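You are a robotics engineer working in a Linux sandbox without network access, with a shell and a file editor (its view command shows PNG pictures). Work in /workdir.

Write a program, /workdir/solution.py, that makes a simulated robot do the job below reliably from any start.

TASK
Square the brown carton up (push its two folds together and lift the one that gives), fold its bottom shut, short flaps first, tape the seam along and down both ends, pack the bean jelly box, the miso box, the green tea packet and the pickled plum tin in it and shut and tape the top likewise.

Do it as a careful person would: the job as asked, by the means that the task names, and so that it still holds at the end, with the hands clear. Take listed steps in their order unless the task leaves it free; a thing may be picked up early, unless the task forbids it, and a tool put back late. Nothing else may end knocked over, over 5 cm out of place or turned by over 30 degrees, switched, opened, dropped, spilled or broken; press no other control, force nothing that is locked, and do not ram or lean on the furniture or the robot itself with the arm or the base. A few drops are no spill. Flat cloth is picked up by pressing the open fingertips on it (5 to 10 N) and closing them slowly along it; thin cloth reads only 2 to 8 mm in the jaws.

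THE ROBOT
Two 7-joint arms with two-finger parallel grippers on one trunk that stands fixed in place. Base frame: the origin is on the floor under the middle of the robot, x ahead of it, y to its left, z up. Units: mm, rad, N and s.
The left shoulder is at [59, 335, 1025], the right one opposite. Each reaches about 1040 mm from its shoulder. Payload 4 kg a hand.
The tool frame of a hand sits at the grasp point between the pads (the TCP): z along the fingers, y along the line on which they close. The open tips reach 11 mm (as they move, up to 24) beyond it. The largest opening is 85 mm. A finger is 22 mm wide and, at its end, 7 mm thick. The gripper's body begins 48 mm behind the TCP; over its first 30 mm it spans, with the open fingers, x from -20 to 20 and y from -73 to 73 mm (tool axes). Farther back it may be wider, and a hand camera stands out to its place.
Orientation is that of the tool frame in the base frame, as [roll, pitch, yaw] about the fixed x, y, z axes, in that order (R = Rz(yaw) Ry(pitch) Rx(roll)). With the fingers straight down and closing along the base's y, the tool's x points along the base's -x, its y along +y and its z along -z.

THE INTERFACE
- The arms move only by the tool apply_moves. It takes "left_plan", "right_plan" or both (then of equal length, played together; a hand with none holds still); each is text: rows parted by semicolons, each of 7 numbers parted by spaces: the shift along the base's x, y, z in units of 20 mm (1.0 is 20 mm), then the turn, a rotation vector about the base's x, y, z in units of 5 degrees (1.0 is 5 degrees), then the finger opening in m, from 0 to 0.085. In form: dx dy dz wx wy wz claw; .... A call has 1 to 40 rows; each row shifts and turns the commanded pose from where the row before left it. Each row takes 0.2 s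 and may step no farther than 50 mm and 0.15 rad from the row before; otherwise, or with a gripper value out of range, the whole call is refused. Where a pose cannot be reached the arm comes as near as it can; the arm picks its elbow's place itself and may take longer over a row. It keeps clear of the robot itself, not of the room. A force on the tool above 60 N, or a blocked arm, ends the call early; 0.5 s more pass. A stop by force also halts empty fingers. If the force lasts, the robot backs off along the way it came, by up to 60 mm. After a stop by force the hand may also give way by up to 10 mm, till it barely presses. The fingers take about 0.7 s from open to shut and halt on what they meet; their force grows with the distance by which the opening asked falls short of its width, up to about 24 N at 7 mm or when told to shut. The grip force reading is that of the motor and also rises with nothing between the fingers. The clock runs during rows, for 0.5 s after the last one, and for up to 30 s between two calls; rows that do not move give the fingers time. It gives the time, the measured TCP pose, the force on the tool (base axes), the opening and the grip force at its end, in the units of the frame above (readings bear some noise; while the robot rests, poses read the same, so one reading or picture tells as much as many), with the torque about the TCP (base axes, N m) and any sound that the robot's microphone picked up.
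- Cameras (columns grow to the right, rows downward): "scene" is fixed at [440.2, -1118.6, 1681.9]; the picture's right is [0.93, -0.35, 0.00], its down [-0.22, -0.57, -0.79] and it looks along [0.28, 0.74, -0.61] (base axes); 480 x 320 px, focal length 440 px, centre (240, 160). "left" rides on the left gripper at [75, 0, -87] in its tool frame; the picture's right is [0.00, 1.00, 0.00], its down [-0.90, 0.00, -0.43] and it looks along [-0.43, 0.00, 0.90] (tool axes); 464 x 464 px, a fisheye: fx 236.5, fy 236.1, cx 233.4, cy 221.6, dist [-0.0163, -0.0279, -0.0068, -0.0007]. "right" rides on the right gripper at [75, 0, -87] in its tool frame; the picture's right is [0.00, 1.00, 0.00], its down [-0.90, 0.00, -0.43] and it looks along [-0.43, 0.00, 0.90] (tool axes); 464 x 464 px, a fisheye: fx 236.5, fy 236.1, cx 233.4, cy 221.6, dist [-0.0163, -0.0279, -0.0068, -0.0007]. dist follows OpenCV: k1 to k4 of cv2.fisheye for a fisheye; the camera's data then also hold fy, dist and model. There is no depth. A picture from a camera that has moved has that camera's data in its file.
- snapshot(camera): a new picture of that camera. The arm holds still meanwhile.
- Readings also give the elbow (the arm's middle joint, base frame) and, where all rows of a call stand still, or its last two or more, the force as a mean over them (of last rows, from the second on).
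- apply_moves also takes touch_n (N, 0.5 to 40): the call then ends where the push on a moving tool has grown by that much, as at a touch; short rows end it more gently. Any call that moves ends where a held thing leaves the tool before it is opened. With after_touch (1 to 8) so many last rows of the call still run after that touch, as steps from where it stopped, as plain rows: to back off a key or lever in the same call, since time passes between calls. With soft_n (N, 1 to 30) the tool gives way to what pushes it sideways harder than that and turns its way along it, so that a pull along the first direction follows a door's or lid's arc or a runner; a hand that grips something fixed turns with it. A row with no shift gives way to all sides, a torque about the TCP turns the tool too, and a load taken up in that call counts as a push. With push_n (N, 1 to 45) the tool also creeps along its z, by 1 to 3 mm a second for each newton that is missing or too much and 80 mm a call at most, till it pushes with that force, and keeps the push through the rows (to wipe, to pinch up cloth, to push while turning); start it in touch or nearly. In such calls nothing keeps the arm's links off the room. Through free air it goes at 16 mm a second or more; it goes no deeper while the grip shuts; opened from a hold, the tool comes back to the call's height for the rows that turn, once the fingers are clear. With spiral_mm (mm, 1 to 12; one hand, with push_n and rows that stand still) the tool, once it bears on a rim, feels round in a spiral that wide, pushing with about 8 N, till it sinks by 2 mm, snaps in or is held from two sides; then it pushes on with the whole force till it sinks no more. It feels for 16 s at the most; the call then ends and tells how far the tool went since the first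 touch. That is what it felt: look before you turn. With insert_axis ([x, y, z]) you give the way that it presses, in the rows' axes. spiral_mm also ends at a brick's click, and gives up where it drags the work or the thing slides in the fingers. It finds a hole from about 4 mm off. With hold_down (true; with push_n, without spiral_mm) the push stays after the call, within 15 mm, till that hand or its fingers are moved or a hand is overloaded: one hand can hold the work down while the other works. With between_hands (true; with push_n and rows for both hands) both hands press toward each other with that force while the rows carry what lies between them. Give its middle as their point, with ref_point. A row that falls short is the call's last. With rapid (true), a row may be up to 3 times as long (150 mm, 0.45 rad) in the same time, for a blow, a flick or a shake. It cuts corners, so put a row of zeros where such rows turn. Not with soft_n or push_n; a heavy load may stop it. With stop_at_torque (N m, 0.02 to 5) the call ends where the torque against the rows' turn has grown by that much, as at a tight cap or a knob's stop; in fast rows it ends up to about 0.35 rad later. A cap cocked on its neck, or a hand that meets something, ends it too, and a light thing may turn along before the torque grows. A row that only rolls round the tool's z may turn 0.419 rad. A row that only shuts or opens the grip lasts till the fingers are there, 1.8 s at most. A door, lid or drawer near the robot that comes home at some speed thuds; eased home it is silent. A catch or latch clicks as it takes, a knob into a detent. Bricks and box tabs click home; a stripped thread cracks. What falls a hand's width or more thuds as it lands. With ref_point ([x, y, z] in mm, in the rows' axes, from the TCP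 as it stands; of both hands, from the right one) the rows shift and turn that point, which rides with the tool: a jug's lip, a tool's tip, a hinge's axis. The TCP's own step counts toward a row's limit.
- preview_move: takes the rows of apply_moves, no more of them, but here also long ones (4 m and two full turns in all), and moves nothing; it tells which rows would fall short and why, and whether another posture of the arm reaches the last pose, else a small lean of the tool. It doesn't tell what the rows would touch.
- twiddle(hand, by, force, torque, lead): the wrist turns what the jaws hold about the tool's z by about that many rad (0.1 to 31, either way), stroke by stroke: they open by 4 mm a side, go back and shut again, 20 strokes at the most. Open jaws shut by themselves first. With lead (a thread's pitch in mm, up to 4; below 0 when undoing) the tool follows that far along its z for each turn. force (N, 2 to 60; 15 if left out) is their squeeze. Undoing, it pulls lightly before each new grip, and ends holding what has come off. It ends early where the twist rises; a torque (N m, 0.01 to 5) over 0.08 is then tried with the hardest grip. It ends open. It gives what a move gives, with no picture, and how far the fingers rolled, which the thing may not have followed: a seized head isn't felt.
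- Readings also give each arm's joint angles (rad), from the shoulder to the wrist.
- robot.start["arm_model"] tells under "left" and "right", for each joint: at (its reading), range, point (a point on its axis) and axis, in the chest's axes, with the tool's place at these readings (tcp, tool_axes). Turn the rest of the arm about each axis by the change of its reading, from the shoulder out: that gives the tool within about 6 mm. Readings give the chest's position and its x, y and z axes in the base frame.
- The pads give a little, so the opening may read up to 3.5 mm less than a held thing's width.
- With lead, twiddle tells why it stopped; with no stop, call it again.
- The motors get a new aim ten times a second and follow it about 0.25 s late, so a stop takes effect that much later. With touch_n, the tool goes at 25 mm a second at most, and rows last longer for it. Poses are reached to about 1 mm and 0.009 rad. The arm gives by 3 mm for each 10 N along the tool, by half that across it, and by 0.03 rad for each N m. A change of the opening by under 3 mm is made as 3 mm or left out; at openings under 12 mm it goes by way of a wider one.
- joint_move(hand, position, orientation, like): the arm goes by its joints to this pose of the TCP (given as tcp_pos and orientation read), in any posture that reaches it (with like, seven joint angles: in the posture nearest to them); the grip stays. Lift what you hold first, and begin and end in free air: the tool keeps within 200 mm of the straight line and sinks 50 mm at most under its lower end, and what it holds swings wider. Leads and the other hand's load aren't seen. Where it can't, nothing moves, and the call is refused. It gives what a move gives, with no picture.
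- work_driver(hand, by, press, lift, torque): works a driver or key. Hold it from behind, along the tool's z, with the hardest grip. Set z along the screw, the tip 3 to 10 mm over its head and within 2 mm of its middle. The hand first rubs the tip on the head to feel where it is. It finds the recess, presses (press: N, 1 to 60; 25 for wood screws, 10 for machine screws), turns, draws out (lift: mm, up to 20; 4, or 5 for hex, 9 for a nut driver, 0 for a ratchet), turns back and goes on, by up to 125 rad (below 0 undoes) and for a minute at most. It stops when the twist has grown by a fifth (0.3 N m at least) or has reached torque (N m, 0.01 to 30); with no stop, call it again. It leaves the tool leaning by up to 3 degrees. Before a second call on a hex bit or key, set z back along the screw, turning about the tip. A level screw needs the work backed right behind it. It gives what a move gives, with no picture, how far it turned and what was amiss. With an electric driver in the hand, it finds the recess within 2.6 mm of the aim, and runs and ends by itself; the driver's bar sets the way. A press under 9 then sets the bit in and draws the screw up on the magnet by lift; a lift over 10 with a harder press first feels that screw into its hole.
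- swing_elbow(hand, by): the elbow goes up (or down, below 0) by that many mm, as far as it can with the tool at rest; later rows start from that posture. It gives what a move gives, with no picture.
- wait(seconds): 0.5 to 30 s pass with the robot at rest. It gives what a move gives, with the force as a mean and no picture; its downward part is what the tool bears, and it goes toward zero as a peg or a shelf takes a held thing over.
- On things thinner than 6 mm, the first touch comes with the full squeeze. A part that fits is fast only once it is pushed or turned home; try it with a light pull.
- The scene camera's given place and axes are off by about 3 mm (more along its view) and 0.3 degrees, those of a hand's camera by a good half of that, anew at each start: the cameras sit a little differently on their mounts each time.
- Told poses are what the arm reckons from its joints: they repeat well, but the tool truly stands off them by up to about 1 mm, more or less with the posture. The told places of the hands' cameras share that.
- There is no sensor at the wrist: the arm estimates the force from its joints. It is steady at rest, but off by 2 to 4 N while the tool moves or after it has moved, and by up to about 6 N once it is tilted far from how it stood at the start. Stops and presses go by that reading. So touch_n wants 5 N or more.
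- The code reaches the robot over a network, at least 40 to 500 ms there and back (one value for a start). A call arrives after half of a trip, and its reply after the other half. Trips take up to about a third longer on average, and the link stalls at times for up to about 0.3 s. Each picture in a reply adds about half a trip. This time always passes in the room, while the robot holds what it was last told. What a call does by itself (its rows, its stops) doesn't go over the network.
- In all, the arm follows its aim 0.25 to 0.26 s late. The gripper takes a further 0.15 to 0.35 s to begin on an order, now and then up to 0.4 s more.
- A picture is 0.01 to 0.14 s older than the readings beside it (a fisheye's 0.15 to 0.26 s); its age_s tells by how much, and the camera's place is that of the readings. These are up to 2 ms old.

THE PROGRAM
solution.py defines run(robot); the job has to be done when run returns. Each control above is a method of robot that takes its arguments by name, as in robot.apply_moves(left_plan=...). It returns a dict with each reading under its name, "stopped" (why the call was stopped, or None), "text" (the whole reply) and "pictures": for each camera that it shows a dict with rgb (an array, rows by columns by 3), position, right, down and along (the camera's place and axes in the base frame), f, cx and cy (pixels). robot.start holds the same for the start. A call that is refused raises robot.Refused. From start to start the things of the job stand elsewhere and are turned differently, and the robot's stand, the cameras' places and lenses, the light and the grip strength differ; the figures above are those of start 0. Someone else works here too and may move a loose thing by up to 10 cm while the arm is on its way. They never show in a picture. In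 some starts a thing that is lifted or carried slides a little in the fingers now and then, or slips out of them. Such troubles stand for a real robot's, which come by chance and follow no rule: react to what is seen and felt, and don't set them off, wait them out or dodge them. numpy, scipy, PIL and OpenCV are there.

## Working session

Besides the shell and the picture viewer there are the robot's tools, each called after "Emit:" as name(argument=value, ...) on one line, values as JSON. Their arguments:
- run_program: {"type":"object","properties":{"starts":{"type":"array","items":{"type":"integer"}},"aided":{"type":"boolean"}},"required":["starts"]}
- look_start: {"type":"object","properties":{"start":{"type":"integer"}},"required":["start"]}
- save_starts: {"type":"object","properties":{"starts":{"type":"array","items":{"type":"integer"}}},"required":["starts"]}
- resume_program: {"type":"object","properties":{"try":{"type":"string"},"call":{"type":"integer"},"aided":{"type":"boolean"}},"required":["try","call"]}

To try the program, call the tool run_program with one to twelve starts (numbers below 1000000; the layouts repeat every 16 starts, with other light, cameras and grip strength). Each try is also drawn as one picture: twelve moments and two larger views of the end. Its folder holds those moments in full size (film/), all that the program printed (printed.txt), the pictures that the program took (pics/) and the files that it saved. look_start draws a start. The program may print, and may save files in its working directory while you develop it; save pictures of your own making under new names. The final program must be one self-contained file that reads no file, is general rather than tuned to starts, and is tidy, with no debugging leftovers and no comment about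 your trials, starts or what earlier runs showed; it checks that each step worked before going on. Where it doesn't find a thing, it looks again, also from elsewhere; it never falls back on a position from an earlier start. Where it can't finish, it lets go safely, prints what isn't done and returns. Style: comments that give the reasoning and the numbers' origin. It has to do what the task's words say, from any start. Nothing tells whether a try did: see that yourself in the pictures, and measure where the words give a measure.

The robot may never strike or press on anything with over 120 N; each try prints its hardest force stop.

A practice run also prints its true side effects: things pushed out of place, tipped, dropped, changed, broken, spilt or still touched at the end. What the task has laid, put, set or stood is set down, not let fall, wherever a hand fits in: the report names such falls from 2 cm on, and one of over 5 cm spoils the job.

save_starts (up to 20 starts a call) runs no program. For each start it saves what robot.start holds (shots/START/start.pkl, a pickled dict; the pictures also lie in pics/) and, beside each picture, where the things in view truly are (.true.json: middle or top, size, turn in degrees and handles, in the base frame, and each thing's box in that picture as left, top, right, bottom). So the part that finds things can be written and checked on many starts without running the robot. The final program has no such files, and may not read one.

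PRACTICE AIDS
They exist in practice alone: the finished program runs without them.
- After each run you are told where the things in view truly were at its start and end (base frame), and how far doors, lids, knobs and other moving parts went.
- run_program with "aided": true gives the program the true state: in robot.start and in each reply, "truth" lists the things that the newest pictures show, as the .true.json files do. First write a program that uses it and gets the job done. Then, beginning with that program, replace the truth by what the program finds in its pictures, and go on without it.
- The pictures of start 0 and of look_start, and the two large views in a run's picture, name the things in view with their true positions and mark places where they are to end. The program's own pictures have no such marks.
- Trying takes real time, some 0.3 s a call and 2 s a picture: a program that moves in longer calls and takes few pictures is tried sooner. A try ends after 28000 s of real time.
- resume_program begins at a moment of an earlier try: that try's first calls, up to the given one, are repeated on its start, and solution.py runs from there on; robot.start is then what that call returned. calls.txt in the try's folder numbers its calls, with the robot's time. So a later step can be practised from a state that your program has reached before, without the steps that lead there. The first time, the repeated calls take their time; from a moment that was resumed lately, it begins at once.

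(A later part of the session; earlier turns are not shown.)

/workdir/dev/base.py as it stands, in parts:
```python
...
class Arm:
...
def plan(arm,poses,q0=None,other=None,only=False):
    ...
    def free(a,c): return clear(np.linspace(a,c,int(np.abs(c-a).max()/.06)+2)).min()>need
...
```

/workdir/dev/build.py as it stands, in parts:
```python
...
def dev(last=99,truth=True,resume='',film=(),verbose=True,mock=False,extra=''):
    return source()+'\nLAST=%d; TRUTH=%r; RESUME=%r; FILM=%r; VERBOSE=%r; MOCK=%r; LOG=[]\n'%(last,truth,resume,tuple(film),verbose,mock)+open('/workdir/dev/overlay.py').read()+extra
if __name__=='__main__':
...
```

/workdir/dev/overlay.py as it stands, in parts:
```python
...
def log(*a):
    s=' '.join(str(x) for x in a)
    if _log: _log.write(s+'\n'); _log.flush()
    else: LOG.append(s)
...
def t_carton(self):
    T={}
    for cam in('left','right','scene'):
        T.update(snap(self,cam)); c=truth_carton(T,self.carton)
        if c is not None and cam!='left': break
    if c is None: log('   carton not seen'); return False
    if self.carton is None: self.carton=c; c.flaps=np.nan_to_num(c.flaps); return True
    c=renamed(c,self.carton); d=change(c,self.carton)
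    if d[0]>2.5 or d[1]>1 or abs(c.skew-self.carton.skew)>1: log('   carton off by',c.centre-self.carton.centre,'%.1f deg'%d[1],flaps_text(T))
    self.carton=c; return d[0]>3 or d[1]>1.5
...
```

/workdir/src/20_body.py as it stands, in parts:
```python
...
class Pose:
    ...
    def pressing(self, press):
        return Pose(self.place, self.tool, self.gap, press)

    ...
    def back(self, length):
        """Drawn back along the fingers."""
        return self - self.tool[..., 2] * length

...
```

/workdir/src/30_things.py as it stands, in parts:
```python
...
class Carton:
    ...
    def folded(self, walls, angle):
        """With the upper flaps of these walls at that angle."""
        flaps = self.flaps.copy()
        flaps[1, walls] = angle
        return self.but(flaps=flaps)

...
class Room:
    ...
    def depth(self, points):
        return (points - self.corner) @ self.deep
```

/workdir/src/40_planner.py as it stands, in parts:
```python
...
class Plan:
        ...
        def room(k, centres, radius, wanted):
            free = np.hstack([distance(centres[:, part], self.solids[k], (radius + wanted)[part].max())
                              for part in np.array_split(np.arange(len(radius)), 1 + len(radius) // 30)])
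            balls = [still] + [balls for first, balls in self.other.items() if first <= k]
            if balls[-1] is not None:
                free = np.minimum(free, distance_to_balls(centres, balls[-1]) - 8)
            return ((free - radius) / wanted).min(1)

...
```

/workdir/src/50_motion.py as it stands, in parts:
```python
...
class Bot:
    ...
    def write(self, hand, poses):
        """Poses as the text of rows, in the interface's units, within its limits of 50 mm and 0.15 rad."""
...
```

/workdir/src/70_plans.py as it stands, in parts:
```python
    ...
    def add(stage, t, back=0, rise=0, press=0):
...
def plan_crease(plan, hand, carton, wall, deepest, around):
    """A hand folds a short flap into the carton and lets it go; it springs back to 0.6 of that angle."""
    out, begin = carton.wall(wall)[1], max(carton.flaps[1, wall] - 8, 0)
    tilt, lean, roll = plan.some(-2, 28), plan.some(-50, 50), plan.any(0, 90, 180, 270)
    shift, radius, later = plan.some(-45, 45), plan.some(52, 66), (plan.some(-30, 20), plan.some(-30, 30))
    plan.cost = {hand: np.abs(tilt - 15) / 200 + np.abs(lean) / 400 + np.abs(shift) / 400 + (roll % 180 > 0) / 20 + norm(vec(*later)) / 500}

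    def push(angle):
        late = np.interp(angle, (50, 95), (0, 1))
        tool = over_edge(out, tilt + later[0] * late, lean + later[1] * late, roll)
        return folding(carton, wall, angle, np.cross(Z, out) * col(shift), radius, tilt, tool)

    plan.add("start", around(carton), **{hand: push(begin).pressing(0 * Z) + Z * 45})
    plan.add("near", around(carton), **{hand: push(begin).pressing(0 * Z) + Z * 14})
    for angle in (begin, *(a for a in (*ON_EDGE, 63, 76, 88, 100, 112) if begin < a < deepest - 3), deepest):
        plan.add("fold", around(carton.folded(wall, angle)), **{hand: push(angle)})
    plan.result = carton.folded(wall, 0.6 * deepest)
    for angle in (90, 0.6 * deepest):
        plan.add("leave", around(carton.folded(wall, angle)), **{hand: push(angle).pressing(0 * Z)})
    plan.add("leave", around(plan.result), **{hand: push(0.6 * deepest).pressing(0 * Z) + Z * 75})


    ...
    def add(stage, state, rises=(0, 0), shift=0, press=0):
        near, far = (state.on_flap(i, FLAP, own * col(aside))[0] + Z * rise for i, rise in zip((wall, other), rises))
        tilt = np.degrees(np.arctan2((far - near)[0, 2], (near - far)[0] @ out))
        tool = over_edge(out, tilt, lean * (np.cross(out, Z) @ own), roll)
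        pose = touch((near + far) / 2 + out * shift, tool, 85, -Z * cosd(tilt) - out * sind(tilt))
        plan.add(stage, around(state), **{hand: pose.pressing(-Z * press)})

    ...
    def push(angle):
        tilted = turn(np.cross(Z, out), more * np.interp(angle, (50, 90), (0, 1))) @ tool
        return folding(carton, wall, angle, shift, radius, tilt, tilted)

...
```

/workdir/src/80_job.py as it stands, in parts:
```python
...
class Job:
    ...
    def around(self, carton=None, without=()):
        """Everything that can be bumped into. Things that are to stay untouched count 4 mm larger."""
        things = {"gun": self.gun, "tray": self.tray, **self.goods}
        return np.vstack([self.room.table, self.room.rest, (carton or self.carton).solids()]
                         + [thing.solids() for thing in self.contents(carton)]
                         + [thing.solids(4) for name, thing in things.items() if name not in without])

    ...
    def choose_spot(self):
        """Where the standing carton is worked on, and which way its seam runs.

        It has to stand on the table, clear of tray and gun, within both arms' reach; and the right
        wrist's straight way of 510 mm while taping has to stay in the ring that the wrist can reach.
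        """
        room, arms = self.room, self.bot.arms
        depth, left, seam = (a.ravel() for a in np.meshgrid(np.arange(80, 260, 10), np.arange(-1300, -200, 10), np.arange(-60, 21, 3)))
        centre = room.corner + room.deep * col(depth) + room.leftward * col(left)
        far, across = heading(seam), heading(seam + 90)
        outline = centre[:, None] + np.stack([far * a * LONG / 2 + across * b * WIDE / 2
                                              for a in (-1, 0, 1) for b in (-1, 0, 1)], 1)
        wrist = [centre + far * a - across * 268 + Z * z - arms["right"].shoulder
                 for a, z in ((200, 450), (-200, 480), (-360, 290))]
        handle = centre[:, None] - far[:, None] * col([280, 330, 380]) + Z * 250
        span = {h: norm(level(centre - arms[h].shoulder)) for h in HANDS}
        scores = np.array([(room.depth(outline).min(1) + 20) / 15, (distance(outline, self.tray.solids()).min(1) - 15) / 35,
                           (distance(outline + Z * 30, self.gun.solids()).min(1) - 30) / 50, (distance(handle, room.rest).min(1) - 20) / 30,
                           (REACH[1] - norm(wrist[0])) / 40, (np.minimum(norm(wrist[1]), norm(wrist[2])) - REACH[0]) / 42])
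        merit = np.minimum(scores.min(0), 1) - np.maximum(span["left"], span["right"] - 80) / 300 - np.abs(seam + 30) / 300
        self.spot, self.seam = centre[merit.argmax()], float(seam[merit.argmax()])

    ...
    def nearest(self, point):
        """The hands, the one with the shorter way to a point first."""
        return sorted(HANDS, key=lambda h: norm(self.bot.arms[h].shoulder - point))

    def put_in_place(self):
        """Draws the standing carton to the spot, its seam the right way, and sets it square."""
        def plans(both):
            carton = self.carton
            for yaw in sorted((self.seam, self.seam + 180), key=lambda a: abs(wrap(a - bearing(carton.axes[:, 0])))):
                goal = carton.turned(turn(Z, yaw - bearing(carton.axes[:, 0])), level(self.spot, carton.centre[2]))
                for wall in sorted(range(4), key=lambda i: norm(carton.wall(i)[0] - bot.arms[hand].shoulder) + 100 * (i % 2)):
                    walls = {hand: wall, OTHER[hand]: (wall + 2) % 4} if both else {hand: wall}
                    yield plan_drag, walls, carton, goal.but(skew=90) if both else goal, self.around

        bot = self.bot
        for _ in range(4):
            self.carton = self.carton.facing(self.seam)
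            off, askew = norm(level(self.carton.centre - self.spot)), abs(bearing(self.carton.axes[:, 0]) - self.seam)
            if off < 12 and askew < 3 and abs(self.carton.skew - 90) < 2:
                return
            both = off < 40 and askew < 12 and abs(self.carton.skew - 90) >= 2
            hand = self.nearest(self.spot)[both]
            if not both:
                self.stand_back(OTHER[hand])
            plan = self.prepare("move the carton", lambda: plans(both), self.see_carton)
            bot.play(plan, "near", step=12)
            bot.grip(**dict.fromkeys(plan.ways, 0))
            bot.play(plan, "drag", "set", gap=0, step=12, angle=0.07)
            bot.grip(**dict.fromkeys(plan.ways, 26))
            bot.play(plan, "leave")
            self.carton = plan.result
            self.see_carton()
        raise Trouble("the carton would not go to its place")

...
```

```bash
cd /workdir; python - <<'E'
p='src/80_job.py'; s=open(p).read()
s=s.replace("((200, 450), (-200, 480), (-360, 290))","((170, 480), (-200, 480), (-390, 290))")
s=s.replace("np.arange(80, 260, 10)","np.arange(100, 260, 10)").replace("(room.depth(outline).min(1) + 20) / 15","(room.depth(outline).min(1) + 35) / 20")
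open(p,'w').write(s)
E
(time python dev/mock.py 3,8,12,10,11,13,0,1,2,4,5,6,7,9,14,15) > tmp/mockall.txt 2>&1 &
sleep 500; cat tmp/mockall.txt
```

```text
 3 spot [ 366.7 -573.   740. ] -21.0 SLID | FAILED 5 put it in place TypeError('list indices must be integers or slices, not numpy.bool') Traceback (most recent call last):
  File "sol", line 1855, in run
  File "sol", line 1488, in put_in_place
TypeError: list indices must be integers or slices, not numpy.bool
 (23s)
 8 spot [ 348.8 -515.9  740. ] -12.0 2:square=0.44 3:square=0.46 SLID | FAILED 5 put it in place TypeError('list indices must be integers or slices, not numpy.bool') Traceback (most recent call last):
  File "sol", line 1855, in run
  File "sol", line 1488, in put_in_place
TypeError: list indices must be integers or slices, not numpy.bool
 (48s)
12 spot [ 330.7 -540.   740. ] -18.0 2:square=0.59 SLID | FAILED 5 put it in place TypeError('list indices must be integers or slices, not numpy.bool') Traceback (most recent call last):
  File "sol", line 1855, in run
  File "sol", line 1488, in put_in_place
TypeError: list indices must be integers or slices, not numpy.bool
 (19s)
10 spot [607.2 221.9 740. ] -30.0 2:square=0.45 3:square=0.45 4:turn=0.47 | FAILED 6 shut the bottom Trouble('no way to fold a short flap')  (48s)
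      PLAN FAIL fold a short flap ['-0.79>-0.44>-0.29>-0.17', '-0.20>0.02>0.02>0.02>0.05']
           why: -0.17 l leave13 [ 7 -3 19] s15 ; 0.12 l reach start0
           why: 0.05 l leave13 [-7  3 19] s15 ; 0.35 l ease fold6[ 0.7  0.8  0.7  1.1  0.   1.2 -2.9] ; 0.59 l reach start0
11 spot [651.8 249.6 740. ] -30.0 2:square=0.42 3:square=0.42 | FAILED 6 shut the bottom Trouble('no way to fold a short flap')  (36s)
      PLAN FAIL fold a short flap ['-0.35>-0.21>0.09>-0.08', '-0.38>-0.12>-0.05>0.01>0.02']
           why: -0.21 l leave13 [-7  3 19] s15 ; 0.12 l reach start0
           why: 0.01 l leave13 [-7  3 19] s15 ; 0.34 l reach start0 ; 0.43 l still fold6 link6
13 spot [627.5 200.3 740. ] -30.0 2:square=0.43 3:square=0.43 6:fold=0.63 18:fold=0.44 SLID | FAILED 18 shut the top Trouble('no way to fold a short flap')  (82s)
      PLAN FAIL fold a short flap ['-0.10>0.23>0.25>0.26>0.24>0.28', '-0.52>-0.40>-0.25>-0.23']
           why: 0.28 l leave13 [7 3 8] s15 ; 0.33 l reach start0
           why: -0.23 l leave12 [-7 -3  8] s15 ; 0.41 l reach start0
 0 spot [ 611. -116.  740.] -42.0 2:square=0.51 | FAILED 5 put it in place TypeError('list indices must be integers or slices, not numpy.bool') Traceback (most recent call last):
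  File "sol", line 1855, in run
  File "sol", line 1488, in put_in_place
TypeError: list indices must be integers or slices, not numpy.bool
 (27s)
 1 spot [611. -85. 740.] -39.0  | FAILED 5 put it in place TypeError('list indices must be integers or slices, not numpy.bool') Traceback (most recent call last):
  File "sol", line 1855, in run
  File "sol", line 1488, in put_in_place
TypeError: list indices must be integers or slices, not numpy.bool
 (13s)
 2 spot [ 610.3 -119.   740. ] -42.0  | FAILED 5 put it in place TypeError('list indices must be integers or slices, not numpy.bool') Traceback (most recent call last):
  File "sol", line 1855, in run
  File "sol", line 1488, in put_in_place
TypeError: list indices must be integers or slices, not numpy.bool
 (21s)
 4 spot [608.5 -13.  740. ] -30.0  | FAILED 5 put it in place TypeError('list indices must be integers or slices, not numpy.bool') Traceback (most recent call last):
  File "sol", line 1855, in run
  File "sol", line 1488, in put_in_place
TypeError: list indices must be integers or slices, not numpy.bool
 (19s)
 5 spot [ 605.2 -130.   740. ] -45.0 SLID | FAILED 5 put it in place TypeError('list indices must be integers or slices, not numpy.bool') Traceback (most recent call last):
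  File "sol", line 1855, in run
  File "sol", line 1488, in put_in_place
TypeError: list indices must be integers or slices, not numpy.bool
 (44s)
 6 spot [ 610. -140.  740.] -45.0 2:square=0.57 | FAILED 5 put it in place TypeError('list indices must be integers or slices, not numpy.bool') Traceback (most recent call last):
  File "sol", line 1855, in run
  File "sol", line 1488, in put_in_place
TypeError: list indices must be integers or slices, not numpy.bool
 (50s)
 7 spot [ 613.3 -109.   740. ] -42.0 2:square=0.56 | FAILED 5 put it in place TypeError('list indices must be integers or slices, not numpy.bool') Traceback (most recent call last):
  File "sol", line 1855, in run
  File "sol", line 1488, in put_in_place
TypeError: list indices must be integers or slices, not numpy.bool
 (28s)
 9 spot [ 607. -156.  740.] -48.0 16:pack=0.54 18:fold=0.34 18:fold=0.60 | == END call 231 t=741  (73s)
14 spot [ 612. -130.  740.] -45.0  | FAILED 5 put it in place TypeError('list indices must be integers or slices, not numpy.bool') Traceback (most recent call last):
  File "sol", line 1855, in run
  File "sol", line 1488, in put_in_place
TypeError: list indices must be integers or slices, not numpy.bool
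 (13s)
15 spot [ 611.5 -150.   740. ] -48.0  | FAILED 5 put it in place TypeError('list indices must be integers or slices, not numpy.bool') Traceback (most recent call last):
  File "sol", line 1855, in run
  File "sol", line 1488, in put_in_place
TypeError: list indices must be integers or slices, not numpy.bool
 (14s)

real	4m54.531s
user	9m13.059s
sys	0m2.127s
```

```bash
cd /workdir; python - <<'E'
p='src/70_plans.py'; s=open(p).read()
s=s.replace('''    plan.add("start", around(carton), **{hand: push(begin).pressing(0 * Z) + Z * 45})
    plan.add("near", around(carton), **{hand: push(begin).pressing(0 * Z) + Z * 14})
''','''    plan.add("start", around(carton), **{hand: push(begin).pressing(0 * Z).back(15) + Z * 18})
    plan.add("near", around(carton), **{hand: push(begin).pressing(0 * Z) + Z * 10})
''')
s=s.replace('''    for angle in (90, 0.6 * deepest):
        plan.add("leave", around(carton.folded(wall, angle)), **{hand: push(angle).pressing(0 * Z)})
    plan.add("leave", around(plan.result), **{hand: push(0.6 * deepest).pressing(0 * Z) + Z * 75})
''','''    free = push(90).pressing(0 * Z) + Z * 45
    plan.add("leave", around(carton.folded(wall, deepest)), **{hand: free})
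    plan.add("leave", around(plan.result), **{hand: free.back(20) + Z * 35})
''')
open(p,'w').write(s)
p='src/80_job.py'; s=open(p).read()
s=s.replace("hand = self.nearest(self.spot)[both]","hand = self.nearest(self.spot)[1 if both else 0]")
open(p,'w').write(s)
E
(time python dev/mock.py 3,8,12,10,11,13,0,1,2,4,5,6,7,9,14,15) > tmp/mockall.txt 2>&1 &
sleep 570; cat tmp/mockall.txt
```

```text
 3 spot [ 366.7 -573.   740. ] -21.0 6:fold=0.64 SLID | == END call 231 t=746  (59s)
 8 spot [ 348.8 -515.9  740. ] -12.0 2:square=0.44 3:square=0.46 8:tape=0.64 SLID | == END call 239 t=781  (125s)
12 spot [ 330.7 -540.   740. ] -18.0 2:square=0.59 SLID | == END call 249 t=805  (112s)
10 spot [607.2 221.9 740. ] -30.0 2:square=0.45 3:square=0.45 4:turn=0.47 6:fold=0.61 SLID SLID | == END call 232 t=740  (129s)
11 spot [651.8 249.6 740. ] -30.0 2:square=0.42 3:square=0.42 6:fold=0.55 SLID SLID | == END call 230 t=743  (105s)
13 spot [627.5 200.3 740. ] -30.0 2:square=0.43 3:square=0.43 6:fold=0.44 18:fold=0.64 SLID SLID | == END call 233 t=745  (93s)
 0 spot [ 611. -116.  740.] -42.0 2:square=0.51 | == END call 225 t=725  (108s)
 1 spot [611. -85. 740.] -39.0  | == END call 228 t=734  (86s)
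 2 spot [ 610.3 -119.   740. ] -42.0  | == END call 222 t=712  (89s)
 4 spot [608.5 -13.  740. ] -30.0 6:fold=0.64 | == END call 230 t=738  (59s)
 5 spot [ 605.2 -130.   740. ] -45.0 SLID | == END call 244 t=784  (90s)
```

```bash
cd /workdir; sleep 100; tail -9 tmp/mockall.txt; python - <<'E'
p='dev/overlay.py'; s=open(p).read()
s=s.replace("    if d[0]>2.5 or d[1]>1 or abs(c.skew-self.carton.skew)>1: log(","    if d[0]>2.5 or d[1]>1 or abs(c.skew-self.carton.skew)>1 or self.stepname[:4]=='shut': log(")
open(p,'w').write(s)
E
python dev/build.py --film span,hold,cut
```

```text
13 spot [627.5 200.3 740. ] -30.0 2:square=0.43 3:square=0.43 6:fold=0.44 18:fold=0.64 SLID SLID | == END call 233 t=745  (93s)
 0 spot [ 611. -116.  740.] -42.0 2:square=0.51 | == END call 225 t=725  (108s)
 1 spot [611. -85. 740.] -39.0  | == END call 228 t=734  (86s)
 2 spot [ 610.3 -119.   740. ] -42.0  | == END call 222 t=712  (89s)
 4 spot [608.5 -13.  740. ] -30.0 6:fold=0.64 | == END call 230 t=738  (59s)
 5 spot [ 605.2 -130.   740. ] -45.0 SLID | == END call 244 t=784  (90s)
 6 spot [ 610. -140.  740.] -45.0 2:square=0.57 | == END call 220 t=705  (96s)
 7 spot [ 613.3 -109.   740. ] -42.0 2:square=0.56 | == END call 219 t=702  (96s)
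 9 spot [ 607. -156.  740.] -48.0  | == END call 234 t=752  (86s)
```

Emit:
run_program(starts=[0,1,2,3,4,5,8,9,10,11,12,13], aided=true)

```text
start 0: the program ran to its end; ended at 871 s after 342 calls; force stops 0; side effects: none; picture: runs/048_start0/film.png
truly, at the start (base frame, mm): bean jelly box middle [735.0, 153.0, 758.0], turned -95.0 degrees; brown carton inside top [680.0, -75.0, 818.0], turned -108.0 degrees; miso box middle [661.0, 199.0, 764.0], turned -95.0 degrees; green tea packet middle [580.0, 206.0, 762.0], turned -95.0 degrees; pickled plum tin middle [609.0, 107.0, 765.0], turned -95.0 degrees; green tray middle [654.0, 160.0, 747.0], turned -95.0 degrees; brown carton back bottom flap middle [592.0, -204.0, 751.0], turned to 0.0 degrees (shut 90.0, open 0.0); brown carton left bottom flap middle [652.0, -29.0, 748.0], turned to 0.0 degrees (shut 90.0, open 0.0); brown carton front bottom flap middle [638.0, -61.0, 742.0], turned to 0.0 degrees (shut 90.0, open 0.0); brown carton back wall middle [677.0, -231.0, 751.0], turned to 178.0 degrees (shut 90.0, open 0.0); brown carton right wall middle [666.0, -265.0, 744.0], turned to 2.0 degrees (shut 90.0, open 0.0); brown carton left wall middle [733.0, -55.0, 748.0], turned to 2.0 degrees (shut 90.0, open 0.0)
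truly, at the end (base frame, mm): brown carton middle [564.0, -187.0, 792.0], turned 140.0 degrees; green tea packet middle [612.0, 198.0, 768.0], turned -97.0 degrees; pickled plum tin middle [580.0, -100.0, 769.0], turned -109.0 degrees; red tape gun middle [716.0, -489.0, 769.0], turned 15.0 degrees; brown carton right top flap middle [558.0, -83.0, 839.0], turned to 89.7 degrees (shut 90.0, open 0.0); yellow t-shirt middle [885.0, -708.0, 772.0], its own corners (two of the hem, then the upper outer ends) [[879.0, -629.0, 741.0], [888.0, -702.0, 741.0], [786.0, -757.0, 741.0], [961.0, -654.0, 741.0]], the middle of its top edge [861.0, -792.0, 745.0], 20% lying open; brown carton right wall middle [529.0, -58.0, 792.0], turned to 91.7 degrees (shut 90.0, open 0.0); brown carton left wall middle [701.0, -201.0, 792.0], turned to 91.7 degrees (shut 90.0, open 0.0); brown carton back top flap middle [642.0, -101.0, 843.0], turned to 90.0 degrees (shut 90.0, open 0.0); brown carton left top flap middle [672.0, -176.0, 839.0], turned to 89.7 degrees (shut 90.0, open 0.0); brown carton front top flap middle [588.0, -158.0, 843.0], turned to 89.9 degrees (shut 90.0, open 0.0); brown carton back wall middle [666.0, -72.0, 792.0], turned to 88.3 degrees (shut 90.0, open 0.0); green tray middle [654.0, 160.0, 747.0], turned -95.0 degrees
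truly, parts that move: brown carton back bottom flap turns from 90 (shut) to 0 (open) degrees: 0 at the start, -0.2 to 90.6 on the way, 90 at the end; brown carton left bottom flap turns from 90 (shut) to 0 (open) degrees: 0 at the start, -0.5 to 117.5 on the way, 89.7 at the end; brown carton front bottom flap turns from 90 (shut) to 0 (open) degrees: 0 at the start, 0 to 90.3 on the way, 90 at the end; brown carton back wall turns from 90 (shut) to 0 (open) degrees: 178 at the start, 45 to 178 on the way, 88.3 at the end; brown carton right wall turns from 90 (shut) to 0 (open) degrees: 2 at the start, 2 to 135 on the way, 91.7 at the end; brown carton left wall turns from 90 (shut) to 0 (open) degrees: 2 at the start, 2 to 135 on the way, 91.7 at the end; brown carton back top flap turns from 90 (shut) to 0 (open) degrees: 0 at the start, -0.2 to 90.5 on the way, 90 at the end; brown carton right top flap turns from 90 (shut) to 0 (open) degrees: -0 at the start, -0 to 98.8 on the way, 89.7 at the end

start 1: the program ran to its end; ended at 429 s after 171 calls; force stops 0; side effects: none; picture: runs/048_start1/film.png
truly, at the start (base frame, mm): bean jelly box middle [635.0, 127.0, 758.0], turned 168.0 degrees; brown carton inside top [623.0, -94.0, 818.0], turned -104.0 degrees; miso box middle [691.0, 195.0, 764.0], turned 168.0 degrees; green tea packet middle [708.0, 275.0, 762.0], turned 168.0 degrees; pickled plum tin middle [606.0, 258.0, 765.0], turned 168.0 degrees; green tray middle [653.0, 207.0, 747.0], turned 168.0 degrees; brown carton back bottom flap middle [545.0, -230.0, 751.0], turned to 0.0 degrees (shut 90.0, open 0.0); brown carton front bottom flap middle [580.0, -84.0, 742.0], turned to 0.0 degrees (shut 90.0, open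 0.0); brown carton back wall middle [631.0, -251.0, 751.0], turned to 178.0 degrees (shut 90.0, open 0.0); brown carton left bottom flap middle [592.0, -51.0, 748.0], turned to 0.0 degrees (shut 90.0, open 0.0); brown carton left wall middle [675.0, -71.0, 748.0], turned to 2.0 degrees (shut 90.0, open 0.0); brown carton back top flap middle [718.0, -271.0, 751.0], turned to 0.0 degrees (shut 90.0, open 0.0)
truly, at the end (base frame, mm): brown carton middle [872.0, -416.0, 866.0], turned 1.0 degrees; bean jelly box middle [635.0, 127.0, 758.0], turned 168.0 degrees; brown carton inside top [871.0, -339.0, 911.0], turned 1.0 degrees; miso box middle [691.0, 195.0, 764.0], turned 168.0 degrees; green tea packet middle [708.0, 275.0, 762.0], turned 168.0 degrees; pickled plum tin middle [606.0, 258.0, 765.0], turned 168.0 degrees; green tray middle [653.0, 207.0, 747.0], turned 168.0 degrees; brown carton left wall middle [762.0, -340.0, 866.0], turned to 87.6 degrees (shut 90.0, open 0.0); brown carton left bottom flap middle [800.0, -341.0, 913.0], turned to 89.9 degrees (shut 90.0, open 0.0); brown carton left top flap middle [761.0, -340.0, 782.0], turned to -1.0 degrees (shut 90.0, open 0.0); tea towel middle [896.0, 233.0, 757.0], its own corners [[934.0, 361.0, 741.0], [906.0, 267.0, 741.0], [786.0, 140.0, 741.0], [999.0, 177.0, 741.0]], 30% lying open; brown carton back wall middle [876.0, -262.0, 866.0], turned to 92.4 degrees (shut 90.0, open 0.0); red tape gun middle [691.0, -474.0, 769.0], turned 11.0 degrees; brown carton back bottom flap middle [876.0, -300.0, 917.0], turned to 90.2 degrees (shut 90.0, open 0.0); brown carton back top flap middle [876.0, -262.0, 778.0], turned to 0.0 degrees (shut 90.0, open 0.0); brown carton front bottom flap middle [872.0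, -378.0, 917.0], turned to 90.2 degrees (shut 90.0, open 0.0)
truly, parts that move: brown carton back bottom flap turns from 90 (shut) to 0 (open) degrees: 0 at the start, 0 to 90.5 on the way, 90.2 at the end; brown carton front bottom flap turns from 90 (shut) to 0 (open) degrees: 0 at the start, 0 to 90.3 on the way, 90.2 at the end; brown carton back wall turns from 90 (shut) to 0 (open) degrees: 178 at the start, 45 to 178 on the way, 92.4 at the end; brown carton left bottom flap turns from 90 (shut) to 0 (open) degrees: 0 at the start, -0.1 to 114.8 on the way, 89.9 at the end; brown carton left wall turns from 90 (shut) to 0 (open) degrees: 2 at the start, 2 to 135 on the way, 87.6 at the end; brown carton back top flap turns from 90 (shut) to 0 (open) degrees: 0 at the start, -1.3 to 3 on the way, 0 at the end; brown carton right top flap turns from 90 (shut) to 0 (open) degrees: -0 at the start, -0 to -0 on the way, -0 at the end; brown carton right wall turns from 90 (shut) to 0 (open) degrees: 2 at the start, 2 to 91.7 on the way, 87.6 at the end

start 2: the program ran to its end; ended at 471 s after 170 calls; force stops 0; side effects: none; picture: runs/048_start2/film.png
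truly, at the start (base frame, mm): brown carton middle [657.0, -136.0, 742.0], turned -104.0 degrees; bean jelly box middle [627.0, 266.0, 758.0], turned 3.0 degrees; brown carton inside top [614.0, -125.0, 818.0], turned -104.0 degrees; miso box middle [591.0, 186.0, 764.0], turned 3.0 degrees; green tea packet middle [595.0, 104.0, 762.0], turned 3.0 degrees; pickled plum tin middle [689.0, 147.0, 765.0], turned 3.0 degrees; green tray middle [631.0, 184.0, 747.0], turned 3.0 degrees; brown carton back bottom flap middle [535.0, -260.0, 751.0], turned to 0.0 degrees (shut 90.0, open 0.0); brown carton front bottom flap middle [571.0, -114.0, 742.0], turned to 0.0 degrees (shut 90.0, open 0.0); brown carton left bottom flap middle [583.0, -81.0, 748.0], turned to 0.0 degrees (shut 90.0, open 0.0); brown carton back wall middle [622.0, -281.0, 751.0], turned to 178.0 degrees (shut 90.0, open 0.0); brown carton left wall middle [666.0, -101.0, 748.0], turned to 2.0 degrees (shut 90.0, open 0.0); brown carton back top flap middle [708.0, -302.0, 751.0], turned to 0.0 degrees (shut 90.0, open 0.0)
truly, at the end (base frame, mm): brown carton middle [536.0, -295.0, 742.0], turned -30.0 degrees; bean jelly box middle [627.0, 266.0, 758.0], turned 3.0 degrees; brown carton inside top [513.0, -334.0, 818.0], turned -30.0 degrees; miso box middle [591.0, 186.0, 764.0], turned 3.0 degrees; green tea packet middle [595.0, 104.0, 762.0], turned 3.0 degrees; pickled plum tin middle [689.0, 147.0, 765.0], turned 3.0 degrees; brown carton back wall middle [539.0, -297.0, 895.0], turned to 91.6 degrees (shut 90.0, open 0.0); brown carton back top flap middle [584.0, -220.0, 896.0], turned to -0.8 degrees (shut 90.0, open 0.0); brown carton left wall middle [440.0, -240.0, 819.0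], turned to 88.4 degrees (shut 90.0, open 0.0); brown carton back bottom flap middle [514.0, -341.0, 857.0], turned to 90.2 degrees (shut 90.0, open 0.0); brown carton left top flap middle [482.0, -166.0, 819.0], turned to -1.4 degrees (shut 90.0, open 0.0); brown carton left bottom flap middle [450.0, -300.0, 818.0], turned to 89.9 degrees (shut 90.0, open 0.0); brown carton front bottom flap middle [510.0, -339.0, 780.0], turned to 90.2 degrees (shut 90.0, open 0.0); brown carton right bottom flap middle [578.0, -373.0, 820.0], turned to 89.9 degrees (shut 90.0, open 0.0); brown carton front top flap middle [580.0, -218.0, 748.0], turned to 8.9 degrees (shut 90.0, open 0.0); brown carton right wall middle [634.0, -352.0, 819.0], turned to 88.4 degrees (shut 90.0, open 0.0)
truly, parts that move: brown carton back bottom flap turns from 90 (shut) to 0 (open) degrees: 0 at the start, 0 to 90.5 on the way, 90.2 at the end; brown carton front bottom flap turns from 90 (shut) to 0 (open) degrees: 0 at the start, 0 to 90.3 on the way, 90.2 at the end; brown carton left bottom flap turns from 90 (shut) to 0 (open) degrees: 0 at the start, 0 to 113.5 on the way, 89.9 at the end; brown carton back wall turns from 90 (shut) to 0 (open) degrees: 178 at the start, 45 to 178 on the way, 91.6 at the end; brown carton left wall turns from 90 (shut) to 0 (open) degrees: 2 at the start, 2 to 135 on the way, 88.4 at the end; brown carton back top flap turns from 90 (shut) to 0 (open) degrees: 0 at the start, -1.3 to 1.7 on the way, -0.8 at the end; brown carton right wall turns from 90 (shut) to 0 (open) degrees: 2 at the start, 2 to 92.3 on the way, 88.4 at the end; brown carton right top flap turns from 90 (shut) to 0 (open) degrees: -0 at the start, -0 to 1.2 on the way, 1.2 at the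 end

start 3: the program ran to its end; ended at 253 s after 100 calls; force stops 0; side effects: carton left bottom is still touched; carton right bottom is still touched; picture: runs/048_start3/film.png
truly, at the start (base frame, mm): brown carton middle [414.0, -622.0, 742.0], turned -150.0 degrees; bean jelly box middle [642.0, -309.0, 758.0], turned -26.0 degrees; brown carton inside top [391.0, -584.0, 818.0], turned -150.0 degrees; miso box middle [572.0, -361.0, 764.0], turned -26.0 degrees; green tea packet middle [535.0, -435.0, 762.0], turned -26.0 degrees; pickled plum tin middle [638.0, -443.0, 765.0], turned -26.0 degrees; brown carton left wall middle [444.0, -604.0, 748.0], turned to 2.0 degrees (shut 90.0, open 0.0); brown carton left top flap middle [487.0, -678.0, 748.0], turned to 0.0 degrees (shut 90.0, open 0.0); brown carton front top flap middle [459.0, -699.0, 742.0], turned to 0.0 degrees (shut 90.0, open 0.0); brown carton left bottom flap middle [401.0, -531.0, 748.0], turned to 0.0 degrees (shut 90.0, open 0.0); brown carton front bottom flap middle [369.0, -545.0, 742.0], turned to 0.0 degrees (shut 90.0, open 0.0); brown carton back wall middle [284.0, -698.0, 751.0], turned to 178.0 degrees (shut 90.0, open 0.0); brown carton back top flap middle [329.0, -775.0, 751.0], turned to 0.0 degrees (shut 90.0, open 0.0); brown carton back bottom flap middle [240.0, -621.0, 751.0], turned to 0.0 degrees (shut 90.0, open 0.0); brown carton right wall middle [254.0, -716.0, 744.0], turned to 2.0 degrees (shut 90.0, open 0.0); brown carton right top flap middle [297.0, -789.0, 744.0], turned to -0.0 degrees (shut 90.0, open 0.0)
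truly, at the end (base frame, mm): brown carton middle [309.0, -559.0, 866.0], turned 150.0 degrees; bean jelly box middle [642.0, -309.0, 758.0], turned -26.0 degrees; miso box middle [572.0, -361.0, 764.0], turned -26.0 degrees; green tea packet middle [535.0, -435.0, 762.0], turned -26.0 degrees; pickled plum tin middle [638.0, -443.0, 765.0], turned -26.0 degrees; brown carton back bottom flap middle [228.0, -689.0, 955.0], turned to -0.2 degrees (shut 90.0, open 0.0); brown carton left bottom flap middle [334.0, -659.0, 908.0], turned to 97.8 degrees (shut 90.0, open 0.0); brown carton back wall middle [228.0, -689.0, 866.0], turned to 92.5 degrees (shut 90.0, open 0.0); brown carton right bottom flap middle [204.0, -589.0, 913.0], turned to 90.6 degrees (shut 90.0, open 0.0); brown carton front bottom flap middle [309.0, -559.0, 955.0], turned to 0.9 degrees (shut 90.0, open 0.0); brown carton right wall middle [172.0, -569.0, 866.0], turned to 87.5 degrees (shut 90.0, open 0.0); brown carton back top flap middle [228.0, -689.0, 778.0], turned to 0.9 degrees (shut 90.0, open 0.0); brown carton front top flap middle [309.0, -559.0, 778.0], turned to 0.3 degrees (shut 90.0, open 0.0); brown carton right top flap middle [172.0, -569.0, 782.0], turned to -0.0 degrees (shut 90.0, open 0.0); red tape gun middle [138.0, -922.0, 769.0], turned -55.0 degrees
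truly, parts that move: brown carton left wall turns from 90 (shut) to 0 (open) degrees: 2 at the start, 2 to 135 on the way, 87.5 at the end; brown carton left top flap turns from 90 (shut) to 0 (open) degrees: 0 at the start, 0 to 0 on the way, -0 at the end; brown carton front top flap turns from 90 (shut) to 0 (open) degrees: 0 at the start, 0 to 0.5 on the way, 0.3 at the end; brown carton left bottom flap turns from 90 (shut) to 0 (open) degrees: 0 at the start, 0 to 122.4 on the way, 97.8 at the end; brown carton front bottom flap turns from 90 (shut) to 0 (open) degrees: 0 at the start, 0 to 1.4 on the way, 0.9 at the end; brown carton back wall turns from 90 (shut) to 0 (open) degrees: 178 at the start, 45 to 178 on the way, 92.5 at the end; brown carton back top flap turns from 90 (shut) to 0 (open) degrees: 0 at the start, 0 to 1.9 on the way, 0.9 at the end; brown carton back bottom flap turns from 90 (shut) to 0 (open) degrees: 0 at the start, -0.2 to 0 on the way, -0.2 at the end

start 4: the program ran to its end; ended at 884 s after 349 calls; force stops 0; side effects: none; picture: runs/048_start4/film.png
truly, at the start (base frame, mm): brown carton middle [657.0, -30.0, 742.0], turned -94.0 degrees; bean jelly box middle [741.0, 259.0, 758.0], turned -91.0 degrees; brown carton inside top [613.0, -27.0, 818.0], turned -94.0 degrees; miso box middle [664.0, 301.0, 764.0], turned -91.0 degrees; green tea packet middle [582.0, 302.0, 762.0], turned -91.0 degrees; pickled plum tin middle [618.0, 205.0, 765.0], turned -91.0 degrees; brown carton back bottom flap middle [558.0, -173.0, 751.0], turned to 0.0 degrees (shut 90.0, open 0.0); brown carton front bottom flap middle [569.0, -24.0, 742.0], turned to 0.0 degrees (shut 90.0, open 0.0); brown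 carton back wall middle [647.0, -180.0, 751.0], turned to 178.0 degrees (shut 90.0, open 0.0); green tray middle [659.0, 261.0, 747.0], turned -91.0 degrees; brown carton left bottom flap middle [575.0, 11.0, 748.0], turned to 0.0 degrees (shut 90.0, open 0.0); brown carton left wall middle [660.0, 5.0, 748.0], turned to 2.0 degrees (shut 90.0, open 0.0); brown carton back top flap middle [735.0, -186.0, 751.0], turned to 0.0 degrees (shut 90.0, open 0.0); brown carton front top flap middle [746.0, -36.0, 742.0], turned to 0.0 degrees (shut 90.0, open 0.0); brown carton left top flap middle [745.0, -1.0, 748.0], turned to 0.0 degrees (shut 90.0, open 0.0); red tape gun middle [705.0, -434.0, 769.0], turned -8.0 degrees
truly, at the end (base frame, mm): brown carton middle [574.0, -83.0, 792.0], turned 150.0 degrees; red tape gun middle [713.0, -435.0, 769.0], turned -8.0 degrees; brown carton right top flap middle [548.0, 22.0, 839.0], turned to 90.0 degrees (shut 90.0, open 0.0); brown carton back top flap middle [629.0, 19.0, 843.0], turned to 90.3 degrees (shut 90.0, open 0.0); brown carton right wall middle [514.0, 40.0, 792.0], turned to 88.4 degrees (shut 90.0, open 0.0); brown carton front top flap middle [593.0, -50.0, 843.0], turned to 90.2 degrees (shut 90.0, open 0.0); brown carton back wall middle [648.0, 52.0, 792.0], turned to 91.6 degrees (shut 90.0, open 0.0); yellow t-shirt middle [885.0, -608.0, 772.0], its own corners (two of the hem, then the upper outer ends) [[879.0, -529.0, 741.0], [888.0, -602.0, 741.0], [786.0, -657.0, 741.0], [961.0, -554.0, 741.0]], the middle of its top edge [861.0, -692.0, 745.0], 20% lying open; brown carton left top flap middle [674.0, -53.0, 839.0], turned to 90.0 degrees (shut 90.0, open 0.0); green tray middle [659.0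, 261.0, 747.0], turned -91.0 degrees; brown carton front bottom flap middle [593.0, -50.0, 742.0], turned to 90.0 degrees (shut 90.0, open 0.0); brown carton left wall middle [708.0, -71.0, 792.0], turned to 88.4 degrees (shut 90.0, open 0.0)
truly, parts that move: brown carton back bottom flap turns from 90 (shut) to 0 (open) degrees: 0 at the start, 0 to 90.5 on the way, 90 at the end; brown carton front bottom flap turns from 90 (shut) to 0 (open) degrees: 0 at the start, -0.2 to 90.3 on the way, 90 at the end; brown carton back wall turns from 90 (shut) to 0 (open) degrees: 178 at the start, 45 to 178 on the way, 91.6 at the end; brown carton left bottom flap turns from 90 (shut) to 0 (open) degrees: 0 at the start, 0 to 111.2 on the way, 89.7 at the end; brown carton left wall turns from 90 (shut) to 0 (open) degrees: 2 at the start, 2 to 135 on the way, 88.4 at the end; brown carton back top flap turns from 90 (shut) to 0 (open) degrees: 0 at the start, -1.5 to 90.6 on the way, 90.3 at the end; brown carton front top flap turns from 90 (shut) to 0 (open) degrees: 0 at the start, -0.4 to 90.3 on the way, 90.2 at the end; brown carton left top flap turns from 90 (shut) to 0 (open) degrees: 0 at the start, 0 to 106.5 on the way, 90 at the end

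start 5: the program ran to its end; ended at 896 s after 339 calls; force stops 0; side effects: carton back top is still touched; tape gun is still touched; picture: runs/048_start5/film.png
truly, at the start (base frame, mm): bean jelly box middle [723.0, 153.0, 758.0], turned -91.0 degrees; brown carton inside top [642.0, -87.0, 818.0], turned -82.0 degrees; miso box middle [646.0, 194.0, 764.0], turned -91.0 degrees; green tea packet middle [564.0, 195.0, 762.0], turned -91.0 degrees; pickled plum tin middle [601.0, 98.0, 765.0], turned -91.0 degrees; brown carton front bottom flap middle [598.0, -93.0, 742.0], turned to 0.0 degrees (shut 90.0, open 0.0); brown carton back bottom flap middle [619.0, -241.0, 751.0], turned to 0.0 degrees (shut 90.0, open 0.0); brown carton left bottom flap middle [597.0, -57.0, 748.0], turned to 0.0 degrees (shut 90.0, open 0.0); brown carton left wall middle [681.0, -46.0, 748.0], turned to 2.0 degrees (shut 90.0, open 0.0); brown carton back wall middle [707.0, -229.0, 751.0], turned to 178.0 degrees (shut 90.0, open 0.0); brown carton left top flap middle [765.0, -34.0, 748.0], turned to 0.0 degrees (shut 90.0, open 0.0); brown carton front top flap middle [774.0, -68.0, 742.0], turned to 0.0 degrees (shut 90.0, open 0.0); brown carton back top flap middle [795.0, -217.0, 751.0], turned to 0.0 degrees (shut 90.0, open 0.0); green tray middle [641.0, 154.0, 747.0], turned -91.0 degrees
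truly, at the end (base frame, mm): brown carton middle [552.0, -178.0, 792.0], turned 135.0 degrees; green tea packet middle [573.0, -90.0, 765.0], turned -45.0 degrees; brown carton back top flap middle [630.0, -93.0, 843.0], turned to 90.3 degrees (shut 90.0, open 0.0); red tape gun middle [508.0, -29.0, 991.0], turned -46.0 degrees; brown carton back wall middle [657.0, -66.0, 792.0], turned to 91.6 degrees (shut 90.0, open 0.0); brown carton right top flap middle [553.0, -69.0, 839.0], turned to 90.0 degrees (shut 90.0, open 0.0); brown carton front top flap middle [579.0, -151.0, 843.0], turned to 90.3 degrees (shut 90.0, open 0.0); brown carton left top flap middle [656.0, -174.0, 839.0], turned to 90.0 degrees (shut 90.0, open 0.0); brown carton right wall middle [525.0, -43.0, 792.0], turned to 88.4 degrees (shut 90.0, open 0.0); brown carton right bottom flap middle [553.0, -69.0, 745.0], turned to 89.7 degrees (shut 90.0, open 0.0); brown carton left wall middle [684.0, -200.0, 792.0], turned to 88.4 degrees (shut 90.0, open 0.0); green tray middle [641.0, 154.0, 747.0], turned -91.0 degrees; tea towel middle [896.0, 233.0, 757.0], its own corners [[934.0, 361.0, 741.0], [906.0, 267.0, 741.0], [786.0, 140.0, 741.0], [999.0, 177.0, 741.0]], 30% lying open
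truly, parts that move: brown carton front bottom flap turns from 90 (shut) to 0 (open) degrees: 0 at the start, -0.1 to 90.4 on the way, 90 at the end; brown carton back bottom flap turns from 90 (shut) to 0 (open) degrees: 0 at the start, 0 to 90.5 on the way, 90 at the end; brown carton left bottom flap turns from 90 (shut) to 0 (open) degrees: 0 at the start, 0 to 114.4 on the way, 89.7 at the end; brown carton left wall turns from 90 (shut) to 0 (open) degrees: 2 at the start, 2 to 135 on the way, 88.4 at the end; brown carton back wall turns from 90 (shut) to 0 (open) degrees: 178 at the start, 45 to 178 on the way, 91.6 at the end; brown carton left top flap turns from 90 (shut) to 0 (open) degrees: 0 at the start, 0 to 107.3 on the way, 90 at the end; brown carton front top flap turns from 90 (shut) to 0 (open) degrees: 0 at the start, -0.2 to 90.3 on the way, 90.3 at the end; brown carton back top flap turns from 90 (shut) to 0 (open) degrees: 0 at the start, -0.2 to 90.5 on the way, 90.3 at the end

start 8: the program ran to its end; ended at 564 s after 228 calls; force stops 0; side effects: none; picture: runs/048_start8/film.png
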